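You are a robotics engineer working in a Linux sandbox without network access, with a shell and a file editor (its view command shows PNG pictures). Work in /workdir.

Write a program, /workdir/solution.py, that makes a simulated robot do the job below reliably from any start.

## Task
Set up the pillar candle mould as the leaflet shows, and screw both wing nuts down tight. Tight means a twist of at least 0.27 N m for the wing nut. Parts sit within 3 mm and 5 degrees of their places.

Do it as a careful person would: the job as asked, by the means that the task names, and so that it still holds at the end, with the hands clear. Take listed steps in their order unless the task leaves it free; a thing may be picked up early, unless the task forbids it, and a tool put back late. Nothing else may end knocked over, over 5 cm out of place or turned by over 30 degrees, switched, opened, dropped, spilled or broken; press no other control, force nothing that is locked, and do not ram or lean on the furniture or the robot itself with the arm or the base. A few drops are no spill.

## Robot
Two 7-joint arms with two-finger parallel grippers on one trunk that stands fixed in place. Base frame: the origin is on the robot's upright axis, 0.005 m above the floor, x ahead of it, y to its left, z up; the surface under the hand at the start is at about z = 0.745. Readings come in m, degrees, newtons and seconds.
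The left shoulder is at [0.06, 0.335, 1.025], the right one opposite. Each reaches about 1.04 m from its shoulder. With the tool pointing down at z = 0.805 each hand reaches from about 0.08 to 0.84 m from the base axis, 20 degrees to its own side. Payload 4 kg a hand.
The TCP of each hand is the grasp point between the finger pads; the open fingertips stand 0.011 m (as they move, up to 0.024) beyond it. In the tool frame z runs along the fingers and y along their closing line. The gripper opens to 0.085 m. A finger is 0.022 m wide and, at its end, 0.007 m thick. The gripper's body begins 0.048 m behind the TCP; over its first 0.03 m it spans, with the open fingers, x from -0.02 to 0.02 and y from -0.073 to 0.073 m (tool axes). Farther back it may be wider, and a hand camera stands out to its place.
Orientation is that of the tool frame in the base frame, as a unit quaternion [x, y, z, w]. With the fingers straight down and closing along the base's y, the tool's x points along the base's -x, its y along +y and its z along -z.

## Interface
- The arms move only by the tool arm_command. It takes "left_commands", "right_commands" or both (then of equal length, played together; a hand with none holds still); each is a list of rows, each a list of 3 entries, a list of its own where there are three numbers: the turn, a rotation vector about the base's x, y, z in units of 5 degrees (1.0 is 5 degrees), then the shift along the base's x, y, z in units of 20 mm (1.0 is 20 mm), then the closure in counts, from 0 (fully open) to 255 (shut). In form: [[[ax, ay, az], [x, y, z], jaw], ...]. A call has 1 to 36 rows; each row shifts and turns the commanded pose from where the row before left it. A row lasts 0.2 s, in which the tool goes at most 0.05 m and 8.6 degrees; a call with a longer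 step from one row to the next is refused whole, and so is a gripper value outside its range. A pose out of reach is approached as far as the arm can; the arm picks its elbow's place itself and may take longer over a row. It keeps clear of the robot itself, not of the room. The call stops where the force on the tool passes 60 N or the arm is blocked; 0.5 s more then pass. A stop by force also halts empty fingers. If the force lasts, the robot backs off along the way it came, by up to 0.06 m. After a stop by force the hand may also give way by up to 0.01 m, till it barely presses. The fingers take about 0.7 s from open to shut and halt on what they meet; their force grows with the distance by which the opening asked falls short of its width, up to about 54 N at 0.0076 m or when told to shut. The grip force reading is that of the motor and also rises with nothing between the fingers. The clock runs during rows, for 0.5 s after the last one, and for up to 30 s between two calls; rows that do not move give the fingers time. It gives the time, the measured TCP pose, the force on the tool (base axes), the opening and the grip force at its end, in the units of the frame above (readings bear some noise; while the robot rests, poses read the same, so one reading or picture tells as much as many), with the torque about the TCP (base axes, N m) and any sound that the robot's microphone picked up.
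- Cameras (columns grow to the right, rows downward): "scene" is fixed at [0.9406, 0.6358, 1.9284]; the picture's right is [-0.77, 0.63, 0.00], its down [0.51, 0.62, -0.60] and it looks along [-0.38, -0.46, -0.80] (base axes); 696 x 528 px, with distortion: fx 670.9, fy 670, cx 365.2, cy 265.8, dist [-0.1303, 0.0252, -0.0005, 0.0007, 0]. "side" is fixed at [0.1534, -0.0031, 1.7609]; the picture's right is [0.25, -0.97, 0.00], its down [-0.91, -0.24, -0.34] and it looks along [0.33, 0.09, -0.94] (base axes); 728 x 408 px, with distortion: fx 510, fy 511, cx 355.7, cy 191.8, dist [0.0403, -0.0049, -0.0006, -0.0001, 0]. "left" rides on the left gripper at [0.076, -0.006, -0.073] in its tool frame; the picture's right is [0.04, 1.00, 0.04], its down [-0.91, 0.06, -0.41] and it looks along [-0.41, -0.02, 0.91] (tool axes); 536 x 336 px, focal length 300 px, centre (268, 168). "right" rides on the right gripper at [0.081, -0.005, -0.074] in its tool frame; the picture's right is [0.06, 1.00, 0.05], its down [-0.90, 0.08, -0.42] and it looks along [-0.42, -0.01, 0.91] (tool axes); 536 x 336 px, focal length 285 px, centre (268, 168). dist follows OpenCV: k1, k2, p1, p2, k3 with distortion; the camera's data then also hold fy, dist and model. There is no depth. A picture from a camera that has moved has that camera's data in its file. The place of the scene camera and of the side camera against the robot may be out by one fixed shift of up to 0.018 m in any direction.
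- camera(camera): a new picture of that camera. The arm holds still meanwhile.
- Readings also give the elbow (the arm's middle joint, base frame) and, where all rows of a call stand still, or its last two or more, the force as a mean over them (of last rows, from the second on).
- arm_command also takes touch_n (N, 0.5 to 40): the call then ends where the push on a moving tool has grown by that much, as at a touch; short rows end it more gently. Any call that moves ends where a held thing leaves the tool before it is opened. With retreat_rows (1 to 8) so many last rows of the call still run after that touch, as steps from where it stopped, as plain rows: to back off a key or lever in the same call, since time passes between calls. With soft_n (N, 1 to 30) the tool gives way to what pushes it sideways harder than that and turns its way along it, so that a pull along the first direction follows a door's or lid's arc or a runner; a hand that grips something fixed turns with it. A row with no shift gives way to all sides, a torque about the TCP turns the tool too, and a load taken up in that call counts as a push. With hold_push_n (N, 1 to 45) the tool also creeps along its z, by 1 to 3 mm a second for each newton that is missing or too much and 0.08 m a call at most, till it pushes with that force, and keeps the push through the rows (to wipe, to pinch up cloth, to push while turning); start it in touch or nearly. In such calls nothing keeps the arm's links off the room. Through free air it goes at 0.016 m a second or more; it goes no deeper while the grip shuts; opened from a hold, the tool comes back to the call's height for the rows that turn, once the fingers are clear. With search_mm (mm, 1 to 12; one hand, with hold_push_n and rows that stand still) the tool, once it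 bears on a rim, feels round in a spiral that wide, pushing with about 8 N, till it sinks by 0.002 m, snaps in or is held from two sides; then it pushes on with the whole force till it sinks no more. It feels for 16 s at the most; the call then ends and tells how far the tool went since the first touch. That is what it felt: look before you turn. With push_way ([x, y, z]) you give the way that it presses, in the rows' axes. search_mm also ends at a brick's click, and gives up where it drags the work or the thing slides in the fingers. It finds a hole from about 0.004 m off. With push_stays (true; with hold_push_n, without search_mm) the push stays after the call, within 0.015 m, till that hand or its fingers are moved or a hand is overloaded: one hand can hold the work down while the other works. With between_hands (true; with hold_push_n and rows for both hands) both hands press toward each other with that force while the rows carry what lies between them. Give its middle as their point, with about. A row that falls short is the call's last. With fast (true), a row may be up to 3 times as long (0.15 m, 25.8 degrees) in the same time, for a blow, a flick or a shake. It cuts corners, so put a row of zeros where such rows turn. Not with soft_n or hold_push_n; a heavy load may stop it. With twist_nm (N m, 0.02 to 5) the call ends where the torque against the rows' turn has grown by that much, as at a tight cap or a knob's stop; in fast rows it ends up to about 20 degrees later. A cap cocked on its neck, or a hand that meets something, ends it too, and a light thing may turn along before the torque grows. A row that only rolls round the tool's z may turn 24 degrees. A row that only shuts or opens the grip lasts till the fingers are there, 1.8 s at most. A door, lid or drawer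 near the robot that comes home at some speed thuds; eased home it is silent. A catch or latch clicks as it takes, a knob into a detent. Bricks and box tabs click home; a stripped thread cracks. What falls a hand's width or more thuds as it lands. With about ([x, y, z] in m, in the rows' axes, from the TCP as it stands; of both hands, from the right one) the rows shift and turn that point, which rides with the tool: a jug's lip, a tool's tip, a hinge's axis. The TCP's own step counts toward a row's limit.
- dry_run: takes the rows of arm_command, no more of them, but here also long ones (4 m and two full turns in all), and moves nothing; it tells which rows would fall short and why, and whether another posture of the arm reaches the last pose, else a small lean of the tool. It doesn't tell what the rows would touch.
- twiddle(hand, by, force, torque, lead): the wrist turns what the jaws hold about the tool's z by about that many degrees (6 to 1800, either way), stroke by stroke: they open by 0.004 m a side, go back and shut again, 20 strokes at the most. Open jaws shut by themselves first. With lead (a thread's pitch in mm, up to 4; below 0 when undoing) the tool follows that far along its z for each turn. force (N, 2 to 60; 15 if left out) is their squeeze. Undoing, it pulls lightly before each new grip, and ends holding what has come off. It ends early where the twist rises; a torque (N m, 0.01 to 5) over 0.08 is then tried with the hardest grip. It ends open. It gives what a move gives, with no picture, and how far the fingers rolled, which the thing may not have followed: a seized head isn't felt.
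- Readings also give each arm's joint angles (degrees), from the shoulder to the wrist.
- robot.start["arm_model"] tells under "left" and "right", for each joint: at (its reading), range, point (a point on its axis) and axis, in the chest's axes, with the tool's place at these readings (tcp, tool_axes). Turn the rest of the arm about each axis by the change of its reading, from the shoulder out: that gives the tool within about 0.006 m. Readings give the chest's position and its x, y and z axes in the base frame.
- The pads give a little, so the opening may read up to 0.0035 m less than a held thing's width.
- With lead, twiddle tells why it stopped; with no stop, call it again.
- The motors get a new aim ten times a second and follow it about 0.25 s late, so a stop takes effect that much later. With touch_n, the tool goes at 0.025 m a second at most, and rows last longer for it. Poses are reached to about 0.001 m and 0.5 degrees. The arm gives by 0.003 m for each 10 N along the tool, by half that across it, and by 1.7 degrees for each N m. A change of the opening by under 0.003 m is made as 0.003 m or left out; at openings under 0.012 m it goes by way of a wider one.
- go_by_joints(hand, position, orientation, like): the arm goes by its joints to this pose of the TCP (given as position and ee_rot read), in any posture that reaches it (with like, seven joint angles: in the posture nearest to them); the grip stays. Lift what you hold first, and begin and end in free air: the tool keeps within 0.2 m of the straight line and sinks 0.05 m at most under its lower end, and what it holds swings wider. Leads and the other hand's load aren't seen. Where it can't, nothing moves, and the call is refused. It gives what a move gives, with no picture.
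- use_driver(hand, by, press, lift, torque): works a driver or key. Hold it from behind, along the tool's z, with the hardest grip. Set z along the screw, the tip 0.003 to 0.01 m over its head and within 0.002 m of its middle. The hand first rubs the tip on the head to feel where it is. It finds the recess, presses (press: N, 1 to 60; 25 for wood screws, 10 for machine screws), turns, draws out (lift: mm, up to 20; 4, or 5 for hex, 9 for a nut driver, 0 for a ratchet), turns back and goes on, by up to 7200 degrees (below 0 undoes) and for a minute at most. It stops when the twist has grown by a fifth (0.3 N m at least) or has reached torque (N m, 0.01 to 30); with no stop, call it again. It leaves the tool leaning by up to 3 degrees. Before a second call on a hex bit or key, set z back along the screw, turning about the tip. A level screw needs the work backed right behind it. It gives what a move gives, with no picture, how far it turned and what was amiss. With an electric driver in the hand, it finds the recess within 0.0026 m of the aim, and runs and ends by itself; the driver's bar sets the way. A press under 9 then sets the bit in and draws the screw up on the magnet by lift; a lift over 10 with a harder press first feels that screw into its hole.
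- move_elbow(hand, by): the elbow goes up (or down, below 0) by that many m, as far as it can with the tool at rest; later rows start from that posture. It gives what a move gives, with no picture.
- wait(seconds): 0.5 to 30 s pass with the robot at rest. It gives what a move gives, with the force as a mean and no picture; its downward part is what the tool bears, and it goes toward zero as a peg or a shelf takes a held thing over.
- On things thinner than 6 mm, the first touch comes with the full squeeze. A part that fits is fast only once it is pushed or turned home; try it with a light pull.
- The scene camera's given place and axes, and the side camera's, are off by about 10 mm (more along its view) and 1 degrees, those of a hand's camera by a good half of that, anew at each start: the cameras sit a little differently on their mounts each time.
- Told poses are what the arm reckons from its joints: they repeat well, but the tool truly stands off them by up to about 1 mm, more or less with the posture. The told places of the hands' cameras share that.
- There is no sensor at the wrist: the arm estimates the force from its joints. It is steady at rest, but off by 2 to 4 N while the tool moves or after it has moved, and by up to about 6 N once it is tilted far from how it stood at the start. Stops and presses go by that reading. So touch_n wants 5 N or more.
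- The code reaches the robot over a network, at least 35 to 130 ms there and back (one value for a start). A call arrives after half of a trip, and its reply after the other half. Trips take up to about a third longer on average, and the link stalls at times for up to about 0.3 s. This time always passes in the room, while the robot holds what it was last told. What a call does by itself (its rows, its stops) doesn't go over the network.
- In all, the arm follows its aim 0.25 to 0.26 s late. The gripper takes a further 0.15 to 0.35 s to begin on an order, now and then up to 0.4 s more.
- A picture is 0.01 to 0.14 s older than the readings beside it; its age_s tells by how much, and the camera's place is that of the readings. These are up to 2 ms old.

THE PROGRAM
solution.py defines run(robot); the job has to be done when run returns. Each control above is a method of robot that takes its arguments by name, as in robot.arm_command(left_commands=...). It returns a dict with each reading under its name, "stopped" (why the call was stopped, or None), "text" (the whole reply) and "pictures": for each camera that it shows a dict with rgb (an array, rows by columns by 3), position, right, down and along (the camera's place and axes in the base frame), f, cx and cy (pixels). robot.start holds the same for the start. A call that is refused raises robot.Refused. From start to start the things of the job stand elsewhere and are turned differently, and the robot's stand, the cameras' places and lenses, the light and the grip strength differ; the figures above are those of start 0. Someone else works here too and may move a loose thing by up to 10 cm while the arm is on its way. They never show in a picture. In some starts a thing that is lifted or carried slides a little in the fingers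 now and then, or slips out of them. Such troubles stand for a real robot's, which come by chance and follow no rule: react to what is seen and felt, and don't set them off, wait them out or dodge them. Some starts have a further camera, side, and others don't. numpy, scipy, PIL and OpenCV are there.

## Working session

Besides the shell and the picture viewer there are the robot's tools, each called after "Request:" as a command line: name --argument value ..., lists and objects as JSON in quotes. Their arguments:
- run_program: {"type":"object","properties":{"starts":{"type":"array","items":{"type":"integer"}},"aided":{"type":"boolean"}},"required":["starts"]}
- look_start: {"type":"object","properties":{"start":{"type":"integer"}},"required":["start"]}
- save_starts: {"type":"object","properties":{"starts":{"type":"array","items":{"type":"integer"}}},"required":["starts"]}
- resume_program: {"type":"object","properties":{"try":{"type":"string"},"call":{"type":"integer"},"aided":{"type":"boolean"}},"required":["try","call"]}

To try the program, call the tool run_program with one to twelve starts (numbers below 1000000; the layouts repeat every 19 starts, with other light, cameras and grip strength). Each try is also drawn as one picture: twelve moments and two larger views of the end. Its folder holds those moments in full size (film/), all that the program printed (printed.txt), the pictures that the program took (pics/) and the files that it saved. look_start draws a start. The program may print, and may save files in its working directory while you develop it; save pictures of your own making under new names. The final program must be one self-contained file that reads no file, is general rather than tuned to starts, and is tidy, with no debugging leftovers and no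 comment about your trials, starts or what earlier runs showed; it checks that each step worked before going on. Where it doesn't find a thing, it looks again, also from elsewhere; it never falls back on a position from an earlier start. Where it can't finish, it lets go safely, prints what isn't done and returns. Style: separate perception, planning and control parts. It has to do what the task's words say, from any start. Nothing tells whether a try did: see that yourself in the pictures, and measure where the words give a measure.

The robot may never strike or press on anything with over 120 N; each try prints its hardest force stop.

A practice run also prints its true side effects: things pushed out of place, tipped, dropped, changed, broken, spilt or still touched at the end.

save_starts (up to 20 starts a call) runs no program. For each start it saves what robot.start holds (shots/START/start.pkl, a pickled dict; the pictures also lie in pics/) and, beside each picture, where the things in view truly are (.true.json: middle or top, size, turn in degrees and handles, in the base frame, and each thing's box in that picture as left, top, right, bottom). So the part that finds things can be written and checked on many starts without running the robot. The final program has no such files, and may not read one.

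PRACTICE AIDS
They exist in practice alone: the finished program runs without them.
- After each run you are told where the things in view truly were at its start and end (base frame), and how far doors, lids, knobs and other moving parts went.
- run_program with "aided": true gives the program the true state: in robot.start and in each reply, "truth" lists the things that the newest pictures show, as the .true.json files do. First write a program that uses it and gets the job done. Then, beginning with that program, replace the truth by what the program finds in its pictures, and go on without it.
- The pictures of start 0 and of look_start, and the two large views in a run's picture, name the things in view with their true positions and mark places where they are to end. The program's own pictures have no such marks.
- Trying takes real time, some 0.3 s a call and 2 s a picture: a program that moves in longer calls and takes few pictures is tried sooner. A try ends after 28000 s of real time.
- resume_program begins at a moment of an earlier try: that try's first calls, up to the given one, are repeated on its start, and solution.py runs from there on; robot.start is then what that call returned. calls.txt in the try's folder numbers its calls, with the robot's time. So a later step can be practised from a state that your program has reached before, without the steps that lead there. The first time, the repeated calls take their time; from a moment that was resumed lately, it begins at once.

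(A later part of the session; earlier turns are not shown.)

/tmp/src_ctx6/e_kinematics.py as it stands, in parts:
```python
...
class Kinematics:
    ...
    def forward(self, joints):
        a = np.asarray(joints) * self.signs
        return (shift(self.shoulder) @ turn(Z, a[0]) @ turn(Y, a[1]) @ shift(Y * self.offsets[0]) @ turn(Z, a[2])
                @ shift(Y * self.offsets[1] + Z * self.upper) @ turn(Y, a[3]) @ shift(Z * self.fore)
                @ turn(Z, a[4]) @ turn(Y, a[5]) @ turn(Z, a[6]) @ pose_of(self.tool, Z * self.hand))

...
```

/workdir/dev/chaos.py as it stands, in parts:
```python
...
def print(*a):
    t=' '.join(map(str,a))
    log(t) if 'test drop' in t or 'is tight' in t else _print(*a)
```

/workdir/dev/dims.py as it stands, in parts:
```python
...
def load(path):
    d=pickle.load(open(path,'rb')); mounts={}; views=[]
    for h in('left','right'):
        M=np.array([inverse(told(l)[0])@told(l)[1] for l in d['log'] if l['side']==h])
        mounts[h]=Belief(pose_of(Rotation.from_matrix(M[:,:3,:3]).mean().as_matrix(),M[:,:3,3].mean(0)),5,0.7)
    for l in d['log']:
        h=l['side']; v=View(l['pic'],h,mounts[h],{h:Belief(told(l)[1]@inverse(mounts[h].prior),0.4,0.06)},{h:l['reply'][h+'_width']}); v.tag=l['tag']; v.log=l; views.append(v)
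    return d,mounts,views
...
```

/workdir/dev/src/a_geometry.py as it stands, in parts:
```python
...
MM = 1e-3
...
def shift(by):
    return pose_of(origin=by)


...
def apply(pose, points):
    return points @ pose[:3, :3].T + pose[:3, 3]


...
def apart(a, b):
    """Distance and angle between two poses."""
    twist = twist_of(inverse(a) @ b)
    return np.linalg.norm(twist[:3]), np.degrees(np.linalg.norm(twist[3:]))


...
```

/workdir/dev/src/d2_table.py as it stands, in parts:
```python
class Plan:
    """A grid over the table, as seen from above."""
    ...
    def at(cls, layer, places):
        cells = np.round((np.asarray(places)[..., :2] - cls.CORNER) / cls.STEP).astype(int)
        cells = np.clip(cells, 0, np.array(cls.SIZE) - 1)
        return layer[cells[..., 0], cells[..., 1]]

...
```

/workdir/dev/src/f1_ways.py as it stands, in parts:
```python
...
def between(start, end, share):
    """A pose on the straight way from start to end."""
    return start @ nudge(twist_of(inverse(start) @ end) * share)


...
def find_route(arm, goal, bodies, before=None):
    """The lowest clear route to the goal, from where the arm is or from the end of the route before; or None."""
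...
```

```bash
cd /workdir; cat dev/src/i_job.py; cat dev/src/h1_crew.py
```

```text
# ======================================================================
# The job
# ======================================================================

class Hopeless(Exception):
    """Trying again will not help."""


class Job:
    """Looks at the next part, moves it one step toward its seat and looks again, till all is in place."""

    def __init__(self, crew):
        self.crew, self.scene = crew, crew.get_bearings()
        self.clue, self.shunned, self.tight, self.handler = self.scene.base.middle, [], set(), None

    def undone(self):
        steps = [f"placing a {kind.name}" for kind in self.scene.kit.values() for _ in self.scene.free_seats(kind)]
        return steps + ["tightening a nut"] * (2 - len(self.tight))

    def work(self):
        setbacks, step = 0, self.take_stock
        while self.undone():
            try:
                step()
                step = self.advance
            except Trouble as trouble:
                print(f"Setback: {trouble}.")
                setbacks, step = setbacks + 1, self.recover
                self.clue = trouble.place if isinstance(trouble, Lost) else self.scene.base.middle
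            if setbacks > 20 or len(self.shunned) > 50:
                raise Hopeless("too many tries have failed")

    def take_stock(self):
        scene = self.scene
        by_the_boards = ndimage.distance_transform_edt(~scene.table.raised) * Plan.STEP < 0.12
        scene.take_stock(scene.survey, by_the_boards, 0.57)
        for board in scene.table.boards:
            if any(map(scene.missing, scene.kit.values())):
                self.look_around(board.middle)

    def recover(self):
        """Empties the hand and, after a setback near the mould, checks what has been mounted."""
        self.free_hand()
        if np.linalg.norm((self.clue - self.scene.base.middle)[:2]) < 0.15:
            with contextlib.suppress(NoWay):
                self.look_around(self.scene.base.middle)

    def advance(self):
        scene = self.scene
        for seat in {seat for name, seat in scene.mounted if name == "nut"} - self.tight:
            Screwing(self.crew, self.handler.arm, seat).finish()
            self.tight.add(seat)
            print("A wing nut is tight.")
            self.free_hand()
            return
        if scene.missing(scene.next_kind()):
            self.hunt()
        kind = scene.next_kind()
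        if not scene.loose_of(kind):
            raise Hopeless(f"no {kind.name} is to be found")
        part, views = self.inspect(scene.loose_of(kind)[0])
        if part:
            self.move_on(part, views)
        else:
            print(f"A {kind.name} is in its seat.")

    def look_around(self, place):
        scene = self.scene
        views = self.crew.look_over(np.r_[place[:2], scene.table.height + 0.02], 2)
        if np.linalg.norm(place[:2] - scene.base.middle[:2]) < 0.02 and scene.follow_mould(views):
            scene.review(views)
        scene.take_stock(views, Plan.around(place, 0.22), 0.52)
        return views

    def hunt(self):
        """Looks over more and more of the table till the parts that are due have turned up."""
        def way_to(place):
            return np.linalg.norm(place[:2] - self.clue[:2])

        scene, seen = self.scene, []
        likely = [scene.base.middle, *(board.middle for board in scene.table.boards)]
        grid = [place for place in lattice(0.6, 0.24) + [0.42, 0] if place[0] < 0.8 and Plan.at(scene.table.top, place)]
        for place in [self.clue, *sorted(likely, key=way_to), *sorted(grid, key=way_to)]:
            with contextlib.suppress(NoWay):
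                seen.append((self.look_around(place), Plan.around(place, 0.22)))
            if not scene.missing(scene.next_kind()):
                return
        for views, region in seen:
            scene.take_stock(views, region, 0.4)

    def inspect(self, part):
        """Looks closely at a part. Gives it as it lies, or None if it is in its seat, and the views."""
        scene, views = self.scene, []
        marks = apply(part.pose, part.shape.skin[::len(part.shape.skin) // 25])
        for count in range(1, 5):
            views.append(self.crew.look_at(part.middle, 0.12 + part.shape.radius, 27, views, marks=marks))
            if count == 1:
                continue
            if np.linalg.norm(part.middle - scene.base.middle) < 0.1:
                if scene.follow_mould(views) and scene.check_seat(part, views):
                    return None, views
            sureness, found = scene.relocate(part, views)
            if sureness > 0.7 - 0.07 * count or sureness < 0.2:
                break
        if sureness < 0.42:
            scene.doubt(part)
            raise Lost(f"the {part.kind} is not where it was thought to be", part.middle)
        scene.loose[scene.loose.index(part)] = found
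        return found, views

    def move_on(self, part, views):
        """Brings the part into its seat, or to a place and attitude from which it can get there."""
        transfer = Planner(self.scene, part, self.crew.arms, self.shunned).plan()
        if not transfer:
            self.scene.doubt(part)
            raise Lost(f"there is no way to grip the {part.kind}", part.middle)
        self.handler = handler = Handler(self.crew, part, transfer)
        target = transfer.target
        self.shunned.append(part.pose @ transfer.grasp.tool)
        handler.pick(views)
        try:
            if target.seat is None:
                handler.set_down(target.pose, target.then.pose)
                return
            handler.insert()
        except NoWay:
            self.shunned.append(target.pose @ transfer.grasp.tool)
            raise
        if handler.kind.screwed:
            handler.start_thread()
        else:
            handler.let_go()

    def free_hand(self):
        """Gets the hand empty, open and clear of the table."""
        arm = self.crew.active
        if arm.load:
            self.handler.put_back()
        elif arm.opening < WIDE_OPEN - MM:
            self.handler.let_go()
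        else:
            self.crew.rise(arm, CLEAR)


def run(robot):
    crew, job = Crew(robot), None
    try:
        job = Job(crew)
        job.work()
    except (Trouble, Hopeless, robot.Refused) as trouble:
        print(f"Giving up: {trouble}.")
    with contextlib.suppress(Trouble, robot.Refused):
        if job:
            job.free_hand()
        crew.use(None)
    undone = job.undone() if job else ["the whole job"]
    print("Not done: " + ", ".join(undone) + "." if undone else "The mould is set up and both wing nuts are tight.")
CLEAR = 0.19
PARKED = [0, -25, 0, 110, 0, 90, 0]
SURVEY = [[0, -10, 0, 100, 0, 64, 0], [0, -10, 0, 100, 0, 46, 0], [35, -5, 0, 95, 0, 47, 0]]


class Crew:
    """Both arms, of which one moves over the table while the other is parked."""

    def __init__(self, robot):
        self.arms = [Arm(robot, side) for side in ("left", "right")]
        self.active, self.scene = None, None

    def take_posture(self, arm, joints):
        arm.jump(arm.kinematics.forward(joints), joints)

    def survey(self, swing_by):
        """Pictures of the whole table from high up."""
        views = []
        for arm in self.arms:
            self.take_posture(arm, PARKED)
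        for arm in self.arms:
            for joints in SURVEY:
                self.take_posture(arm, np.add(joints, [swing_by, 0, 0, 0, 0, 0, 3 * swing_by]))
                views.append(arm.look())
            self.take_posture(arm, PARKED)
        return views

    def rise(self, arm, above):
        """Lifts the tool to this height over the table, or as near to it as the arm reaches."""
        for lift in np.arange(self.scene.table.height + above - arm.aim[2, 3], 0.005, -0.02):
            goal = within_reach(arm.kinematics, shift(Z * lift) @ arm.aim)
            if goal is not None:
                arm.line(goal, 0.03)
                arm.aim = arm.pose
                return

    def park(self, arm):
        self.rise(arm, 0.29)
        self.take_posture(arm, PARKED)

    def use(self, arm):
        """Parks the arm that is out, unless it is this one."""
        if self.active not in (None, arm):
            self.park(self.active)
        self.active = arm

    def obstacles(self, arm, headroom=0.0):
        parked = [Body("hand", shape, Belief(other.kinematics.forward(PARKED)))
                  for other in self.arms if other is not arm for shape in (PALM, fingers(WIDE_OPEN))]
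        return self.scene.obstacles(headroom=headroom) + parked

    def hop(self, arm, goal, headroom=0.0):
        self.use(arm)
        routes = find_routes(arm, goal, self.obstacles(arm, headroom), self.scene.table)
        if not routes:
            raise NoWay("there is no clear way")
        for route in routes:
            arm.follow(route)

    def travel(self, arm, goal):
        """Goes to the goal directly or, failing that, by way of the parking place."""
        try:
            self.hop(arm, goal)
        except NoWay:
            self.park(arm)
            self.hop(arm, goal)

    def look_at(self, target, distance, slant, earlier, arms=None, headroom=0.0, **aim):
        """A picture of the target that differs from the earlier ones, by the handiest of the arms."""
        def handiness(arm):
            return np.linalg.norm(arm.kinematics.shoulder - target) - 0.15 * (arm is self.active)

        for arm in sorted(arms or self.arms, key=handiness):
            goals = viewpoints(arm, target, distance, slant, self.obstacles(arm, headroom), earlier, **aim)
            for goal in itertools.islice(goals, 8):
                with contextlib.suppress(NoWay):
                    self.hop(arm, goal, headroom)
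                    return arm.look()
        raise NoWay("no camera can get there")

    def look_over(self, target, count, distance=0.33, slant=20, arms=None):
        """Pictures of a place from several sides, taken from over all that may stand there."""
        views = []
        for _ in range(count):
            views.append(self.look_at(target, distance, slant, views, arms, TALLEST, asides=(0,)))
        return views

    def get_bearings(self):
        """Finds the base and the furniture, and calibrates both cameras."""
        views = []
        for swing_by in (0, 10, -10):
            views += self.survey(swing_by)
            base = find_base(views, TABLE_HEIGHT)
            if base:
                break
        else:
            raise Trouble("the mould's base is not to be seen")
        self.scene = scene = Scene(views, base)
        left, right = self.arms
        right.kinematics.elbow_room = 0.2
        left.kinematics.elbow_room = np.clip(scene.table.left_end - 0.075 - left.kinematics.shoulder[1], 0.055, 0.2)
        scene.measure([view for arm in (right, left) for view in self.look_over(base.middle, 4, 0.23, 30, [arm])])
        return scene
```

```bash
cd /workdir; cat dev/src/f2_grasps.py; cat dev/src/g_arm.py
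```

```text
GAP = 5 * MM


@dataclass
class Grasp:
    """The tool's pose in the part's frame, the part's width there and how far back the fingers are clear of it."""
    tool: np.ndarray
    width: float
    standoff: float
    rough: bool

    @property
    def opening(self):
        return self.width + 2 * GAP

    def fits(self, width):
        """Whether fingers that have halted at this width hold the part."""
        return width > 2 * MM and (self.rough or abs(width - self.width) < 3.5 * MM)


class Grasps:
    """All grasps of one kind of part, as arrays. Those with the same attitude differ only by a few millimetres."""

    def __init__(self, kind, holds, rough=False):
        mm, rows = kind.scale * MM, []
        for attitude, (hold, side, angle) in enumerate(itertools.product(holds, (1, -1), np.arange(0, 360, 7.5))):
            frame = shift(np.array(hold.point) * mm) @ turn(hold.closing, angle) @ swing(Y, side * hold.closing)
            tip = fingertip(hold.width * mm)
            for rank, depth in enumerate(hold.depths):
                for offset in (0, *hold.offsets, *np.negative(hold.offsets)):
                    rows.append((frame @ shift([offset * MM, 0, depth * mm - tip]), hold.width * mm,
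                                 hold.cost + rank + abs(offset) / 8, attitude))
        self.kind, self.rough = kind, rough
        self.tools, self.widths, self.costs, self.attitudes = map(np.array, zip(*rows))

    def __getitem__(self, index):
        tool, width = self.tools[index], self.widths[index]
        nearest = apply(inverse(tool), self.kind.shape.skin)[:, 2].min()
        return Grasp(tool, width, min(fingertip(width) - nearest + 12 * MM, 0.06), self.rough)

    def above(self, pose, level):
        """Which grasps of the part at this pose keep the hand over the level."""
        up, height = np.split(pose[2] @ self.tools, [3], axis=1)
        tips = (height[:, 0] + up[:, 2] * fingertip(self.widths) - abs(up[:, 0]) * 11 * MM
                - abs(up[:, 1]) * self.widths / 2)
        palm = (height + up @ np.vstack(PALM.corners).T).min(axis=1)
        return (tips > level - 0.5 * MM) & (palm > level + 5 * MM)


def pinches(kind, pose):
    """Rough holds all round the part as it lies, which serve to take it out of a tight place."""
    skin = kind.shape.skin / (kind.scale * MM)
    centre = skin.mean(axis=0)
    depth = -((skin - centre) @ pose[2, :3]).min()
    for way in range(0, 180, 9):
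        closing = heading(way) @ pose[:3, :3]
        across, length = (skin - centre) @ closing, np.ptp(skin @ np.cross(pose[2, :3], closing))
        width = np.ptp(across)
        if width < 65:
            yield Hold(centre + closing * (across.min() + width / 2), closing, width, (depth - 1.5, depth / 2, 0),
                       (4, 8, *np.arange(20, length / 4, 12)), width * length / 1500)


class Stop:
    """A pose in which a part is picked up or let go, with the cost of each grasp there for each arm.

    Let go, the part comes to rest at the stop called then, or in the seat with the given number.
    """

    def __init__(self, grasps, pose, arms, bodies, seat=None, toll=0.0, most_lean=80):
        self.grasps, self.pose, self.bodies, self.seat, self.toll = grasps, pose, bodies, seat, toll
        self.then, self.checked, kind = self, set(), grasps.kind
        lean = np.degrees(np.arccos(np.clip(-grasps.tools[:, :3, 2] @ pose[2, :3], -1, 1)))
        if seat is None:
            fitting = (lean < most_lean) & grasps.above(pose, apply(pose, kind.shape.skin)[:, 2].min())
            costs, lift = (lean / 35) ** 2, 0.03
        else:
            fitting = (lean < 1) & (grasps.costs == 0) if kind.screwed else lean < 25
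            costs, lift = (lean / 10) ** 2, kind.entry[2]
        self.costs = np.full((len(arms), len(lean)), np.inf, np.float32)
        if fitting.any():
            _, first, back = np.unique(grasps.attitudes[fitting], return_index=True, return_inverse=True)
            tools = pose @ grasps.tools[fitting][first]
            for row, arm in zip(self.costs, arms):
                comfort = arm.kinematics.solve(np.r_[tools, shift(Z * lift) @ tools])[1].reshape(2, -1).mean(axis=0)
                row[fitting] = (costs + grasps.costs / 2)[fitting] + comfort[back]

    def toll_from(self, source):
        return self.toll + apart(source.pose, self.pose)[1] / 120 * (self.seat is None)

    def check(self, index):
        """Adds what the things around make this grasp cost; tells whether that had been done before."""
        if index in self.checked:
            return True
        self.checked.add(index)
        grasp, part = self.grasps[index], self.grasps.kind.body(self.pose)
        tool = self.pose @ grasp.tool
        way = [tool @ shift(-Z * back) for back in np.linspace(0, grasp.standoff, 4)]
        grounds = [body for body in self.bodies if body.kind in GROUNDS]
        things = [body for body in self.bodies if body.kind not in GROUNDS]

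        def crowded(margin):
            """Only the ground may come nearer than the margin, and only from below."""
            hands = [(fingers(grasp.width), tool)] + [(fingers(grasp.opening), pose) for pose in way]
            raised = shift(Z * (margin + 0.6 * MM))
            return any(touches(shape, pose, things, margin) or touches(shape, raised @ pose, grounds, margin)
                       for shape, pose in hands)

        if any(touches(PALM, pose, self.bodies, 5 * MM) for pose in way[::3]):
            self.costs[:, self.grasps.attitudes == self.grasps.attitudes[index]] += 2
            self.costs[:, index] = np.inf
        elif (crowded(MM) or touches(PALM, tool, [part], 3 * MM)
              or any(touches(fingers(grasp.opening), pose, [part], 2 * MM) for pose in way)):
            self.costs[:, index] = np.inf
        else:
            self.costs[:, index] += 3 * crowded(2.5 * MM) + crowded(6 * MM) + touches(PALM, tool, things, 0.02)
        return False


@dataclass
class Transfer:
    """One move of a part: by which arm, with which grasp, and to which stop."""
    arm: object
    grasp: Grasp
    target: Stop


def best_transfer(source, target, arms):
    """The cheapest transfer between two stops and its cost, which is infinite if there is none."""
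    while True:
        costs = source.costs + target.costs
        arm, index = np.unravel_index(costs.argmin(), costs.shape)
        if np.isinf(costs[arm, index]) or (source.check(index) and target.check(index)):
            return Transfer(arms[arm], source.grasps[index], target), costs[arm, index] + target.toll_from(source)


def first_transfer(source, targets, arms):
    """The first of the cheapest chain of transfers from the source into a seat, by an A* search."""
    def expand(stop, spent, first):
        for target in targets:
            bound = spent + (stop.costs + target.costs).min() + target.toll_from(stop) + rest[target.then]
            heapq.heappush(queue, (bound, next(order), spent, stop, target, first))

    finish = np.min([target.costs for target in targets if target.seat is not None], axis=0)
    rest = {stop: 0 if stop.seat is not None else min((stop.costs + finish).min(), finish.min() + 15)
            for stop in targets}
    queue, order, reached = [], itertools.count(), set()
    expand(source, 0, None)
    while queue and np.isfinite(queue[0][0]):
        bound, _, spent, stop, target, first = heapq.heappop(queue)
        if target.then in reached:
            continue
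        transfer, cost = best_transfer(stop, target, arms)
        if spent + cost + rest[target.then] > bound + 0.01:
            heapq.heappush(queue, (spent + cost + rest[target.then], next(order), spent, stop, target, first))
        elif target.seat is not None:
            return first or transfer
        else:
            reached.add(target.then)
            expand(target.then, spent + cost, first or transfer)
    return None


class Planner:
    """Chooses the next transfer of one part. Tool poses like the shunned ones cost extra."""

    def __init__(self, scene, part, arms, shunned):
        self.scene, self.part, self.arms, self.shunned = scene, part, arms, shunned
        self.kind, self.bodies = scene.kit[part.kind], scene.obstacles(part)

    def plan(self):
        grasps = Grasps(self.kind, self.kind.holds)
        source, seats = self._stop(grasps, self.part.pose), self._seats(grasps)
        return (first_transfer(source, seats, self.arms)
                or first_transfer(source, seats + self._rests(grasps), self.arms) or self._pull_clear())

    def _stop(self, grasps, pose, **traits):
        stop = Stop(grasps, pose, self.arms, self.bodies, **traits)
        for tool in self.shunned:
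            if np.linalg.norm(tool[:3, 3] - pose[:3, 3]) < 2 * self.kind.shape.radius + 0.02:
                off = inverse(tool) @ pose @ grasps.tools - np.eye(4)
                stop.costs += 3 * (abs(off[:, :3]) < [0.15, 0.15, 0.15, 0.012]).all(axis=(1, 2))
        return stop

    def _seats(self, grasps):
        kind = self.kind
        turns = [turn(Z, yaw) for yaw in range(0, 360, 30)] if kind.screwed else kind.symmetries
        return [self._stop(grasps, self.scene.base.pose @ kind.seats[seat] @ same, seat=seat)
                for seat in self.scene.free_seats(kind) for same in turns]

    @cached_property
    def _spots(self):
        """A few level places with room for the part, near it and around the mould, each with its toll."""
        scene, part, table = self.scene, self.part, self.scene.table
        free = (table.from_edge > 0.04) & ~Plan.footprint(scene.things(part))
        room = sum(ndimage.distance_transform_edt(level & free) for level in (table.raised, table.bare & ~table.raised))
        room = np.minimum(room * Plan.STEP - part.shape.radius, 0.04)
        places = Plan.places(np.argwhere(room > 0.015)[::7])
        spots = np.c_[places, table.ground(places)]
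        tolls = 8 + 10 * np.linalg.norm(spots - part.middle, axis=1) - 60 * Plan.at(room, places)
        anchors = [part.middle, *(part.middle + ring(0.1, 0, 3)), *(scene.base.middle + ring(0.18, 0, 6)[1:])]
        chosen = {(40 * np.linalg.norm(places - anchor[:2], axis=1) + tolls).argmin()
                  for anchor in anchors if len(spots)}
        return [(spots[i], tolls[i]) for i in sorted(chosen)]

    def _rests(self, grasps):
        """The stops at which the part may be put down on its way, to be turned over or gripped anew."""
        kind, stops = self.kind, []
        for (spot, toll), yaw, lie in itertools.product(self._spots, range(0, 360, 30), kind.lies[:2]):
            frame = shift(spot) @ turn(Z, yaw)
            rest = self._stop(grasps, frame @ kind.resting(lie), toll=toll)
            stops.append(rest)
            for share in (0.55, 1) if kind.slack and lie is kind.lies[0] else ():
                tilted = frame @ kind.resting(turn(X, share * kind.slack))
                stops.append(self._stop(grasps, tilted, toll=toll + 1.5 * share ** 2))
                stops[-1].then = rest
        return stops

    def _pull_clear(self):
        grasps = Grasps(self.kind, pinches(self.kind, self.part.pose), rough=True)
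        source, lying = self._stop(grasps, self.part.pose), self.kind.resting(pose_of(self.part.pose[:3, :3]))
        options = [best_transfer(source, self._stop(grasps, shift(spot) @ lying, toll=toll, most_lean=20), self.arms)
                   for spot, toll in self._spots]
        transfer, cost = min(options, key=lambda option: option[1], default=(None, np.inf))
        return transfer if np.isfinite(cost) else None


# ======================================================================
# Control: one arm with its gripper and camera
# ======================================================================

WIDE_OPEN = 0.085
STIFFNESS = np.array([5000, 5000, 2800])


class NoWay(Trouble):
    """The arm can't get to a pose."""


class Lost(Trouble):
    """A part is gone from the place where it was last known to be."""

    def __init__(self, text, place):
        super().__init__(text)
        self.place = place


class Arm:
    """aim is the tool pose last commanded, pose the measured one, load the body in the fingers."""

    def __init__(self, robot, side):
        self.robot, self.side = robot, side
        self.kinematics = Kinematics(robot.start["arm_model"][side], np.array(robot.start["chest position"]))
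        self._read(robot.start)
        self.aim, self.opening, self.load = self.pose, self.width, None
        self.mount = Belief(inverse(self.pose) @ camera_pose(robot.camera(camera=side)["pictures"][side]), 7, 0.7)

    def _read(self, reply):
        def reading(name):
            return np.array(reply[f"{self.side}_{name}"], float)

        self.pose = pose_of(Rotation.from_quat(reading("ee_rot")).as_matrix(), reading("position"))
        self.force, self.torque, self.joints = reading("ft_force"), reading("ft_torque"), reading("joint angles")
        self.width = float(reading("width"))

    def _note(self, reply, guarded=False):
        """Takes in a move's reply and tells whether the move was stopped, as only a guarded one may be."""
        self._read(reply)
        why = reply["stopped"] or ""
        if why:
            self.aim = self.pose
        if "left the tool" in why or (self.load and self.width < self.opening + 1.2 * MM):
            self.load = None
            raise Lost("the part left the fingers", self.pose[:3, 3])
        if why and not guarded:
            raise Trouble(why)
        return bool(why)

    def _play(self, steps, **guard):
        jaw = float(np.clip((85.2 - self.opening / MM) / 0.336, 0, 255))
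        rows = [[list(np.degrees(step[3:]) / 5), list(step[:3] / 0.02), jaw] for step in steps]
        return any(self._note(self.robot.arm_command(**{f"{self.side}_commands": rows[i:i + 36]}, **guard), bool(guard))
                   for i in range(0, len(rows), 36))

    def line(self, goal, pace=0.02, swing_pace=5.0, **guard):
        """Goes straight to the goal, by so much a row. Tells whether the guard ended the move early."""
        start, way = self.aim, goal[:3, 3] - self.aim[:3, 3]
        distance, angle = apart(start, goal)
        count = max(1, int(np.ceil(max(distance / pace, angle / swing_pace) - 1e-6)))
        self.aim = goal
        if self._play([np.r_[way, twist_of(goal @ inverse(start))[3:]] / count] * count, **guard):
            if "touch_n" in guard:
                self.aim = between(start, goal, (self.pose[:3, 3] - start[:3, 3]) @ way / (distance ** 2 + 1e-12))
            return True
        return False

    def move(self, goal, pace=0.02):
        """Goes straight through free air and makes sure that it arrived."""
        self.line(goal, pace)
        distance, angle = apart(self.pose, goal)
        if distance > 6 * MM or angle > 4:
            self.aim = self.pose
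            raise Trouble("the arm fell short of its aim")

    def jump(self, goal, joints):
        """Goes by the joints to a posture. A move that bulges or is refused is made in two halves."""
        halfway = (joints + self.joints) / 2
        middle = self.kinematics.forward(halfway)
        bulge = (middle - (self.pose + goal) / 2)[:3, 3]
        if bulge[2] > -0.035 and np.linalg.norm(bulge) < 0.15:
            try:
                reply = self.robot.go_by_joints(hand=self.side, position=list(goal[:3, 3]), like=list(joints),
                                                orientation=list(Rotation.from_matrix(goal[:3, :3]).as_quat()))
                self.aim = goal
                self._note(reply)
                return
            except self.robot.Refused as refusal:
                if abs(joints - self.joints).max() < 50:
                    raise NoWay(f"the arm finds no way: {refusal}") from None
        self.jump(middle, halfway)
        self.jump(goal, joints)

    def feel(self, goal):
        """Goes gently toward the goal and stops at a touch, which it tells."""
        return self.line(goal, 5 * MM, touch_n=7)

    def follow(self, route):
        if route.first is not self.aim:
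            self.move(route.first, 0.012 if self.load else 0.03)
        self.jump(route.last, route.way[-1])
        if route.last is not route.goal and self.feel(route.goal):
            self.move(shift(Z * 8 * MM) @ self.aim)

    def press(self, force):
        """Pushes straight down harder by about this force, by aiming lower, unless what it bears on gives way."""
        slack, height = self.force, self.pose[2, 3]
        for _ in range(5):
            excess = self.force - slack - Z * force
            if np.linalg.norm(excess) > 6.5 and self.pose[2, 3] > height - 5 * MM:
                self.line(shift(excess / STIFFNESS) @ self.aim, 4 * MM)

    def ease(self):
        """Ends a push."""
        if self.pose[2, 3] > self.aim[2, 3] + 0.5 * MM:
            self.line(shift(Z * (self.pose[2, 3] - self.aim[2, 3])) @ self.aim, 6 * MM)

    def grope(self):
        """Feels round for the opening on whose rim the load stands."""
        self._play([np.zeros(6)] * 2, hold_push_n=8, search_mm=4, push_way=[0, 0, -1])
        self.aim = self.pose

    @property
    def roll(self):
        return self.kinematics.roll_of(self.pose)

    def spin(self, degrees, pace, sink=0.0, **guard):
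        """Turns the tool clockwise about its z while it sinks by so much. Tells whether the guard ended that."""
        count, axis = int(np.ceil(abs(degrees) / pace)), self.aim[:3, 2]
        self.aim = self.aim @ shift(Z * sink) @ turn(Z, degrees)
        return self._play([np.r_[axis * sink, axis * np.radians(degrees)] / max(count, 1)] * count, **guard)

    def pause(self, rows=1):
        self._play([np.zeros(6)] * rows)

    def set_opening(self, opening):
        if abs(opening - self.opening) > MM:
            self.opening = float(np.clip(opening, 0, WIDE_OPEN))
            self.pause()

    def look(self):
        self.pause()
        return View(self.robot.camera(camera=self.side)["pictures"][self.side], self.mount, self.width)
```

```bash
cd /workdir; cat dev/replay.py; cat /tmp/p_low.py; cat dev/hook.py; ls runs | tail -30; cat dev/smoke.py
```

```text
"""replay.py RUN [patch.py]: replays a try's tape with the try's own solution.py, offline"""
import sys,os,pickle
run_dir='/workdir/runs/'+sys.argv[1]
G={'__name__':'sol'}; sys.modules['sol']=type(sys)('sol'); G=sys.modules['sol'].__dict__
exec(compile(open(run_dir+'/solution.py').read(),run_dir+'/solution.py','exec'),G)
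d=pickle.load(open(run_dir+'/tape.pkl','rb'))
class End(BaseException): pass
class Dummy:
    class Refused(Exception): pass
    start=d['start']
    def __getattr__(s,n): raise End
G['OUT']='/tmp/ov'; G['End']=End; os.makedirs('/tmp/ov',exist_ok=True); G['overlay']=lambda *a:None; G['say']=lambda *a:None
if len(sys.argv)>2: exec(open(sys.argv[2]).read(),G)
try: G['plain_run'](G['Tape'](Dummy(),d['rec'],d['start']))
except End: pass
# evaluates the new routes on an old run's replay
import glob as _g, types as _t
NEW=_t.ModuleType('new'); sys.modules['new']=NEW
exec(''.join(open(f).read() for f in sorted(_g.glob('/workdir/dev/src/*.py'))),NEW.__dict__)
_fr=find_route
def find_route(arm,goal,bodies):
    if arm.load and apart(arm.aim,goal)[0]>0.05:
        t0=time.process_time(); R=NEW.find_routes(arm,goal,bodies); t=time.process_time()-t0; D=NEW.find_route(arm,goal,bodies)
        def prof(routes):
            tools=[arm.aim,*(arm.kinematics.forward(s) for r in routes for s in r.way),goal]
            P=np.array([apply(x,arm.load.middle) for x in tools]); s=np.r_[0,np.linalg.norm(np.diff(P,axis=0),axis=1).cumsum()]
            return ' '.join(f'{h:3.0f}' for h in np.interp(np.arange(.04,.33,.04),s,P[:,2]-P[0,2])/MM)+f' L{s[-1]/MM:.0f}'
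        if R: builtins.print(f'{arm.load.kind:5s} d{np.linalg.norm((arm.aim-goal)[:2,3])/MM:.0f}',prof([D]),'|',len(R),prof(R),f'{t:.1f}s',flush=True)
    return _fr(arm,goal,bodies)


# ---------------- development hook ----------------
import pickle,time,sys,os,traceback
np.set_printoptions(precision=1,suppress=True,linewidth=250)
NAME={'base':'mould base','half':'mould half','pin':'wick pin','band':'clamp band','bar':'top bar','nut':'wing nut'}
REC=[]; NOW={'clock':0,'truth':[],'n':0}; OVER=[]
def say(*a): log(f"#{NOW['n']} {NOW['clock']:.0f}s",' '.join(' '.join(str(x) for x in a).split()).replace('[ ','[').replace(' ]',']'))
import builtins
def log(*t):
    with open(OUT+'/log.txt','a') as f: f.write(' '.join(t)+'\n')
def print(*a):
    t=' '.join(map(str,a)); log(t)
    if 'in its seat' not in t: builtins.print(f"#{NOW['n']}",t[:200])
class Tape:
    def __init__(s,robot,past=(),start=None):
        s.robot,s.past=robot,list(past); s.start=start or robot.start; s.Refused=robot.Refused
    def __getattr__(s,name):
        def call(**k):
            if len(REC)>1300: raise RuntimeError('too many calls')
            if s.past:
                n,_,r=s.past.pop(0); assert n==name,f'tape diverges at {len(REC)}: {n} {name}'
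            else:
                try: r=getattr(s.robot,name)(**k)
                except s.Refused as e: r=str(e)
            if not isinstance(r,str) and name!='camera': r={a:b for a,b in r.items() if a!='pictures'}
            REC.append((name,k,r)); NOW['n']=len(REC)
            if isinstance(r,str): say('REFUSED',name,r[:150]); raise s.Refused(r)
            NOW['clock']=r.get('clock',NOW['clock'])
            if name=='camera': NOW['truth']=r.get('truth',[])
            odd=[f'{a}:{b}'[:170] for a,b in r.items() if 'reach' in a or a=='heard' or (a=='stopped' and b and 'asked' not in b)]
            if odd: say('!!',*odd)
            if 'search_mm' in k: say('GROPE',[l for l in r['text'].split('\n') if not l.startswith(('left','right','chest','clock','truth'))])
            return {a:b for a,b in r.items() if a!='truth'}
        return call
def err(body,pose=None):
    pose=body.pose if pose is None else pose; m=apply(pose,body.shape.middle); T=[t for t in NOW['truth'] if t['name']==NAME[body.kind]]
    if not T: return f'at {m/MM} t{tilt_of(pose):.0f}'
    t=min(T,key=lambda t:np.linalg.norm(t['centre']-m)); return f"err {(m-t['centre'])/MM} t{tilt_of(pose):.0f}/{t['tilt']}"
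def overlay(views,bodies,others,tag):
    for v in views:
        px=[v.outline(b,others)[1] for b in bodies]; P=px[0] if len(px[0]) else np.array([[0,0],[535,335.]])
        c=(P.min(0)+P.max(0))/2; k=240/(np.ptp(P,axis=0).max()+40); M=np.c_[np.eye(2)*k,120-c*k]
        im=cv2.warpAffine(np.ascontiguousarray(v.rgb[...,::-1]),M,(240,240),flags=cv2.INTER_CUBIC)
        for q,col in zip(px,[(0,255,0)]+[(0,200,255)]*9):
            for p in (q-c)*k+120: cv2.circle(im,(int(p[0]*16),int(p[1]*16)),7,col,-1,cv2.LINE_AA,4)
        cv2.putText(im,f"{NOW['n']} {tag}",(2,12),0,.42,(255,0,255),1); OVER.append(1); cv2.imwrite(f"{OUT}/{NOW['n']:04d}_{len(OVER):03d}_{tag.split()[0]}.jpg",im)
def spy(cls,name):
    def deco(f):
        old=getattr(cls,name); setattr(cls,name,lambda *a,**k:f(old,*a,**k))
    return deco
@spy(Scene,'take_stock')
def _(old,s,*a):
    n=len(s.loose); old(s,*a); say('stock',[f'{p.kind} {p.middle[:2]/MM} t{tilt_of(p.pose):.0f}' for p in s.loose[n:]])
@spy(Scene,'relocate')
def _(old,s,part,views):
    m,b=old(s,part,views); say('relocate',b.kind,f'{m:.2f}',len(views),'moved',(b.middle-part.middle)/MM,err(b)); overlay(views,[b],s.things(part),f'reloc {m:.2f}'); return m,b
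@spy(Scene,'confirm')
def _(old,s,part,view,earlier):
    m=part.middle; r=old(s,part,view,earlier); say('confirm',r,f'{agreement([view],part,s.things()):.2f}',(part.middle-m)/MM,err(part)); overlay([view],[part],s.things(),'confirm'); return r
@spy(Scene,'follow_mould')
def _(old,s,views,held=()):
    p=s.base.pose; r=old(s,views,held); t=twist_of(inverse(p)@s.base.pose)
    NOW['mould']=f"mould {r} {agreement(views,s.base,[*s.things(),*held]):.2f} {t[:3]/MM} {np.degrees(t[5]):.1f} {err(s.base).split(' t')[0]}"
    if held or not r: say(NOW['mould']); overlay(views,[*s.mould(),*held],[*s.things(),*held],'mould')
    return r
@spy(Scene,'follow_load')
def _(old,s,view,load):
    b=old(s,view,load); say('load',b.kind,f'{agreement([view],b,s.things()):.2f}',(b.middle-load.middle)/MM,np.degrees(twist_of(b.pose@inverse(load.pose))[3:]),err(b,view.pose_of(b))); overlay([view],[b],s.things(),'load'); return b
@spy(Scene,'follow_nut')
def _(old,s,view,seat,exp):
    p=old(s,view,seat,exp); b=s.kit['nut'].body(p); o=s.things(s.mounted['nut',seat])
    NOW['nut']=f"nut {agreement([view],b,o):.2f} {(p-exp)[:3,3]/MM} gap {(p[2,3]-s.bar_top())/MM:.1f} {err(b).split(' t')[0]}"; overlay([view],[b,s.base],o,'nut'); return p
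@spy(Screwing,'_grip')
def _(old,s): n=len(REC); old(s); NOW['g']=len(REC),s.arm.pose,len(REC)-n,s.arm.width
@spy(Screwing,'_note_nut')
def _(old,s,pose):
    if 'g' in NOW:
        n,at,c,w=NOW.pop('g'); h=s.arm.side; say(f'stroke {s.arm.kinematics.roll_of(at):.0f}>{s.arm.roll:.0f}','RETRY'*(c>5),f'w{w/MM:.1f}>{s.arm.width/MM:.1f} sunk {(at-s.arm.pose)[2,3]/MM:.1f}',NOW['nut'],NOW['mould'].split(' err')[0].split(' at')[0],'|',' '.join(f"{r[h+'_ft_force'][2]:.0f}/{r[h+'_ft_torque'][2]:.2f}"+'S'*bool(r['stopped']) for _,_,r in REC[n:] if not isinstance(r,str)).replace('0.','.'))
    old(s,pose)
@spy(Scene,'check_seat')
def _(old,s,part,views):
    k=s.kit[part.kind]; b=max((refit(views,k.body(part.pose,4,3),s.things(part),FROM_AFAR[i:]) for i in range(3)),key=lambda b:agreement(views,b,s.things(part))); off=min((apply(inverse(s.base.pose@q),b.middle)-k.shape.middle for q in k.seats),key=np.linalg.norm)
    a=agreement(views,b,s.things(part)); overlay(views,[b,s.base],s.things(part),f'seat {a:.2f}'); rest=[f'{m.kind} {agreement(views,m,s.things()):.2f}' for m in s.mounted.values()]
    r=old(s,part,views); say('seat',r,part.kind,f'{a:.2f}',off/MM,err(b),NOW['mould'],*rest); return r
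@spy(Planner,'plan')
def _(old,s):
    t0=time.process_time(); T=old(s)
    if T: say('plan',T.arm.side,'rough'*T.grasp.rough,f"w{T.grasp.width/MM:.1f} lean {180-tilt_of(s.part.pose@T.grasp.tool):.0f}>{180-tilt_of(T.target.pose@T.grasp.tool):.0f} seat {T.target.seat} to",T.target.pose[:3,3]/MM,f"t{tilt_of(T.target.pose):.0f} {time.process_time()-t0:.0f}s")
    return T
@spy(Handler,'pick')
def _(old,s,views):
    try: old(s,views)
    finally: say('pick',f'w{s.arm.width/MM:.1f}',twist_of(inverse(s.part.pose@s.grasp.tool)@s.arm.pose)[:3]/MM)
@spy(Arm,'feel')
def _(old,s,goal):
    r=old(s,goal)
    if s.load and (r or sys._getframe(2).f_code.co_name!='follow'): say('feel',r,((s.pose-goal)@s.load.pose)[:3,3]/MM,'f',s.force)
    elif r and sys._getframe(2).f_code.co_name!='_reach': say('touch',sys._getframe(2).f_code.co_name,(s.pose-goal)[:3,3]/MM)
    return r
OUT='ov'; plain_run=run
def run(robot):
    os.makedirs(OUT,exist_ok=True); past,start=(),None
    if RESUME: d=pickle.load(open(f'/workdir/runs/{RESUME[0]}/tape.pkl','rb')); past,start=d['rec'][:RESUME[1]],d['start']
    tape=Tape(robot,past,start)
    try: plain_run(tape)
    except Exception as e: log(traceback.format_exc()); print('CRASH',repr(e))
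    finally:
        say('cpu',time.process_time())
        if OUT=='ov': pickle.dump(dict(start=tape.start,rec=REC),open('tape.pkl','wb'))
027_start69
027_start70
027_start71
027_start73
027_start75
028_start73
029_start57
029_start58
029_start59
029_start60
029_start62
029_start65
029_start67
029_start69
029_start70
029_start71
029_start73
029_start75
030_start76
030_start77
030_start78
030_start79
030_start80
030_start81
030_start82
030_start83
030_start84
030_start85
030_start86
030_start87
"""smoke.py RUN: plays a try's replies to the current solution.py until they diverge"""
import sys,os,pickle,shutil
sys.modules['sol']=type(sys)('sol'); G=sys.modules['sol'].__dict__
exec(compile(open('/workdir/solution.py').read(),'/workdir/solution.py','exec'),G)
d=pickle.load(open('/workdir/runs/'+sys.argv[1]+'/tape.pkl','rb'))
class End(BaseException): pass
class Dummy:
    class Refused(Exception): pass
    start=d['start']
    def __getattr__(s,n): raise End
shutil.rmtree('/tmp/ov',ignore_errors=True); G['OUT']='/tmp/ov'; G['End']=End; os.makedirs('/tmp/ov')
if len(sys.argv)>2: exec(open(sys.argv[2]).read(),G)
try: G['plain_run'](G['Tape'](Dummy(),d['rec'],d['start']))
except (End,AssertionError) as e: print('end',G['NOW']['n'],e)
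```

```bash
cd /workdir; cat dev/src/e_kinematics.py; cat > /tmp/p_low2.py <<'EOF'
_frs=find_routes
def find_routes(arm,goal,bodies,table):
    R=_frs(arm,goal,bodies,table)
    if arm.load and R and (apart(arm.aim,goal)[0]>0.05 or apart(arm.aim,goal)[1]>20):
        def prof(routes):
            if not all(routes): return '-'
            tools=[arm.aim,*(arm.kinematics.forward(s) for r in routes for s in r.way),goal]
            P=np.array([apply(x,arm.load.middle) for x in tools]); ds=np.linalg.norm(np.diff(P,axis=0),axis=1)
            harm=P[:,2]-P[[0,-1],2].min()+0.03; e=Plan.at(table.from_edge,P); harm*=np.interp(e,(0,.04,.1),(10,3,1))
            return f'E{ds@(harm[1:]+harm[:-1])*(9+len(routes))*100:.0f} h{(P[:,2].max()-table.height)/MM:.0f} L{ds.sum()/MM:.0f} e{e.min()/MM:.0f}'
        outs=[]
        for n in (2,4):
            rs=[]
            for i in range(1,n):
                r=find_route(arm,shift(Z*0.02)@between(arm.aim,goal,i/n),bodies,rs[-1] if rs else None)
                rs.append(r)
                if not r: break
                r.goal=r.last
            else: rs.append(find_route(arm,goal,bodies,rs[-1]))
            outs.append(prof(rs))
        builtins.print(f"{NOW['n']:4d} {arm.load.kind:5s} {sys._getframe(3).f_code.co_name[:6]} d{np.linalg.norm((arm.aim-goal)[:2,3])/MM:.0f} a{apart(arm.aim,goal)[1]:.0f} dq{abs(R[-1].way[-1]-arm.joints).max():.0f}",len(R),prof(R),'|',' | '.join(outs),flush=True)
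    return R
EOF
export OMP_NUM_THREADS=1 OPENBLAS_NUM_THREADS=1
(timeout 550 python3 dev/replay.py 030_start81 /tmp/p_low2.py > /tmp/l81.txt 2>&1 &  timeout 550 python3 dev/replay.py 030_start77 /tmp/p_low2.py > /tmp/l77.txt 2>&1; wait); cat /tmp/l81.txt /tmp/l77.txt
```

```text
# ======================================================================
# Planning: postures, ways, views and grasps
# ======================================================================

class Kinematics:
    """Closed-form kinematics of one arm, with the elbow up."""

    TWISTS = np.arange(-105.0, 106.0, 15.0)

    def __init__(self, model, chest):
        points = np.array(model["point"] + [model["tcp"]])
        axes = unit(np.array(model["axis"]))
        tool = np.array(model["tool_axes"]).T
        for i, at in enumerate(model["at"]):
            back = turn(axes[i], -at)[:3, :3]
            points[i + 1:] = (points[i + 1:] - points[i]) @ back.T + points[i]
            axes[i + 1:] = axes[i + 1:] @ back.T
            tool = back @ tool
        self.signs = np.sign(axes.sum(axis=1))
        self.tool = np.round(tool)
        self.shoulder = np.r_[points[0, :2], points[1, 2]] + chest
        self.outward = np.sign(self.shoulder[1])
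        self.offsets = points[2, 1] - points[0, 1], points[5, 1] - points[2, 1]
        self.upper, self.fore, self.hand = np.diff(points[[1, 3, 5, 7], 2])
        self.limits = np.array(model["range"]) + [3, -3]
        self.limits[3, 0], self.limits[6] = 8, (-155, 155)
        self.elbow_room = 0.055

    def forward(self, joints):
        a = np.asarray(joints) * self.signs
        return (shift(self.shoulder) @ turn(Z, a[0]) @ turn(Y, a[1]) @ shift(Y * self.offsets[0]) @ turn(Z, a[2])
                @ shift(Y * self.offsets[1] + Z * self.upper) @ turn(Y, a[3]) @ shift(Z * self.fore)
                @ turn(Z, a[4]) @ turn(Y, a[5]) @ turn(Z, a[6]) @ pose_of(self.tool, Z * self.hand))

    def roll_of(self, tool):
        """How far a tool that points down is turned clockwise from the middle of its range."""
        out = (tool[:3, 3] - self.shoulder) * [1, 1, 0]
        return np.degrees(np.arctan2(-out @ tool[:3, 1], out @ tool[:3, 0]))

    def postures(self, tools):
        """Joints and discomfort (infinite out of reach) for each tool pose and each twist of the upper arm."""
        tools = np.asarray(tools)
        a, b = self.offsets
        wrist = (tools[:, :3, 3] - tools[:, :3, 2] * self.hand - self.shoulder)[:, None]
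        t3 = np.broadcast_to(np.radians(self.TWISTS) * self.signs[2], (len(tools), len(self.TWISTS)))
        s3, c3 = np.sin(t3), np.cos(t3)
        rest = (wrist ** 2).sum(-1) - a * a - b * b - self.upper ** 2 - self.fore ** 2 - 2 * a * b * c3
        cos_part, sin_part = 2 * self.upper * self.fore, 2 * a * self.fore * s3
        with np.errstate(invalid="ignore"):
            t4 = np.arctan2(sin_part, cos_part) + np.arccos(rest / np.hypot(cos_part, sin_part))
            out = self.fore * np.sin(t4)
            vx, vy, vz = out * c3 - b * s3, a + out * s3 + b * c3, self.upper + self.fore * np.cos(t4)
            t2 = np.arccos(wrist[..., 2] / np.hypot(vx, vz)) - np.arctan2(vx, vz)
            t1 = np.arctan2(wrist[..., 1], wrist[..., 0]) - np.arctan2(vy, vx * np.cos(t2) + vz * np.sin(t2))
            upper = self._turns(2, t1) @ self._turns(1, t2) @ self._turns(2, t3)
            m = np.swapaxes(upper @ self._turns(1, t4), -1, -2) @ (tools[:, None, :3, :3] @ self.tool.T)
            flip = np.where(abs(np.arctan2(m[..., 1, 2], m[..., 0, 2])) > 2, -1, 1)
            t5 = np.arctan2(flip * m[..., 1, 2], flip * m[..., 0, 2])
            t6 = flip * np.arccos(np.clip(m[..., 2, 2], -1, 1))
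            t7 = np.arctan2(flip * m[..., 2, 1], -flip * m[..., 2, 0])
            joints = np.degrees(np.stack([t1, t2, t3, t4, t5, t6, t7], -1)) * self.signs
            return joints, self._discomfort(joints, upper[..., 2] * self.upper, wrist)

    def _discomfort(self, joints, elbow, wrist):
        margins = np.minimum(joints - self.limits[:, 0], self.limits[:, 1] - joints)
        side = unit(np.cross(Z, wrist))
        swivel = np.degrees(np.arctan2((elbow * side).sum(-1), (elbow * np.cross(unit(wrist), side)).sum(-1)))
        discomfort = (((swivel * self.outward - 10) / 45) ** 2 + (joints[..., 6] / 200) ** 2
                      + 2 * (np.clip(1 - margins / 20, 0, 1) ** 2).sum(-1))
        elbow_out = elbow[..., 1] * self.outward
        from_parked_hand = np.hypot(wrist[..., 0] - 0.19, wrist[..., 1] + 2 * self.shoulder[1])
        possible = ((margins.min(-1) > 0) & (elbow_out < self.elbow_room) & (elbow[..., 2] > 0)
                    & (from_parked_hand > 0.19)
                    & (wrist[..., 0] > 0.05) & (abs(swivel) < 70) & (abs(joints[..., 0]) < 110))
        return np.where(possible, discomfort, np.inf)

    @staticmethod
    def _turns(axis, angles):
        i, j = (axis + 1) % 3, (axis + 2) % 3
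        m = np.zeros(angles.shape + (3, 3))
        m[..., axis, axis] = 1
        m[..., i, i] = m[..., j, j] = np.cos(angles)
        m[..., j, i] = np.sin(angles)
        m[..., i, j] = -m[..., j, i]
        return m

    def solve(self, tools, near=None, stride=120.0):
        """The best posture for each tool pose and its cost, which counts the joints' way from near."""
        joints, cost = self.postures(tools)
        if near is not None:
            cost = cost + np.nan_to_num(abs(joints - near)).max(axis=-1) / stride
        best = np.arange(len(joints)), cost.argmin(axis=1)
        return joints[best], cost[best]


  70 pin   insert d229 a1 dq50 2 E43 h101 L344 e84 | E111 h204 L476 e84 | -
#74 Setback: the part left the fingers.
 109 pin   set_do d114 a97 dq96 1 E129 h176 L505 e206 | E91 h142 L371 e215 | E57 h102 L246 e230
#110 Setback: the arm fell short of its aim.
 110 pin   set_do d0 a6 dq12 1 E24 h156 L126 e294 | E26 h156 L126 e294 | E31 h156 L126 e294
 139 pin   set_do d109 a94 dq80 1 E179 h220 L601 e246 | E91 h142 L385 e244 | E102 h142 L366 e242
 166 pin   insert d226 a31 dq22 1 E25 h89 L255 e246 | E34 h101 L273 e246 | E39 h101 L270 e245
#168 Setback: the part left the fingers.
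 193 pin   insert d66 a1 dq5 1 E15 h98 L123 e246 | E18 h101 L130 e246 | E22 h101 L135 e246
 227 half  insert d353 a118 dq81 2 E128 h193 L608 e213 | E140 h193 L602 e213 | E140 h193 L597 e213
 261 half  insert d299 a137 dq123 2 E135 h195 L566 e133 | E126 h195 L545 e134 | -
#263 Setback: the part left the fingers.
#290 Setback: the half is not where it was thought to be.
 348 half  set_do d120 a122 dq123 1 E308 h239 L841 e62 | E158 h199 L517 e157 | E126 h159 L458 e182
  69 pin   insert d363 a52 dq43 2 E139 h190 L530 e204 | E134 h189 L525 e204 | -
#70 Setback: the part left the fingers.
  94 pin   insert d363 a39 dq36 2 E139 h188 L529 e204 | E134 h188 L524 e204 | -
#95 Setback: the part left the fingers.
 119 pin   insert d363 a69 dq44 2 E139 h188 L528 e204 | E134 h188 L523 e204 | -
 154 half  insert d215 a100 dq69 2 E117 h195 L471 e88 | E109 h195 L463 e88 | E119 h195 L463 e88
 190 half  insert d285 a69 dq89 2 E124 h195 L541 e186 | E124 h195 L533 e186 | E146 h195 L533 e186
 234 band  insert d263 a25 dq52 2 E110 h162 L438 e83 | E101 h156 L384 e83 | E116 h154 L374 e83
 270 bar   insert d315 a87 dq99 2 E89 h144 L441 e204 | E114 h162 L429 e204 | E106 h150 L381 e204
 305 nut   set_do d43 a106 dq109 1 E75 h129 L413 e102 | E61 h78 L383 e125 | E52 h79 L268 e125
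 328 nut   insert d435 a60 dq66 2 E136 h162 L601 e131 | E152 h166 L550 e131 | E144 h154 L499 e131
#456 A wing nut is tight.
 476 nut   set_do d32 a90 dq107 1 E78 h100 L475 e140 | E50 h80 L320 e178 | E36 h60 L224 e189
 498 nut   insert d397 a95 dq55 2 E118 h162 L559 e144 | E140 h164 L509 e144 | E134 h154 L462 e144
#623 A wing nut is tight.
#628 The mould is set up and both wing nuts are tight.
```

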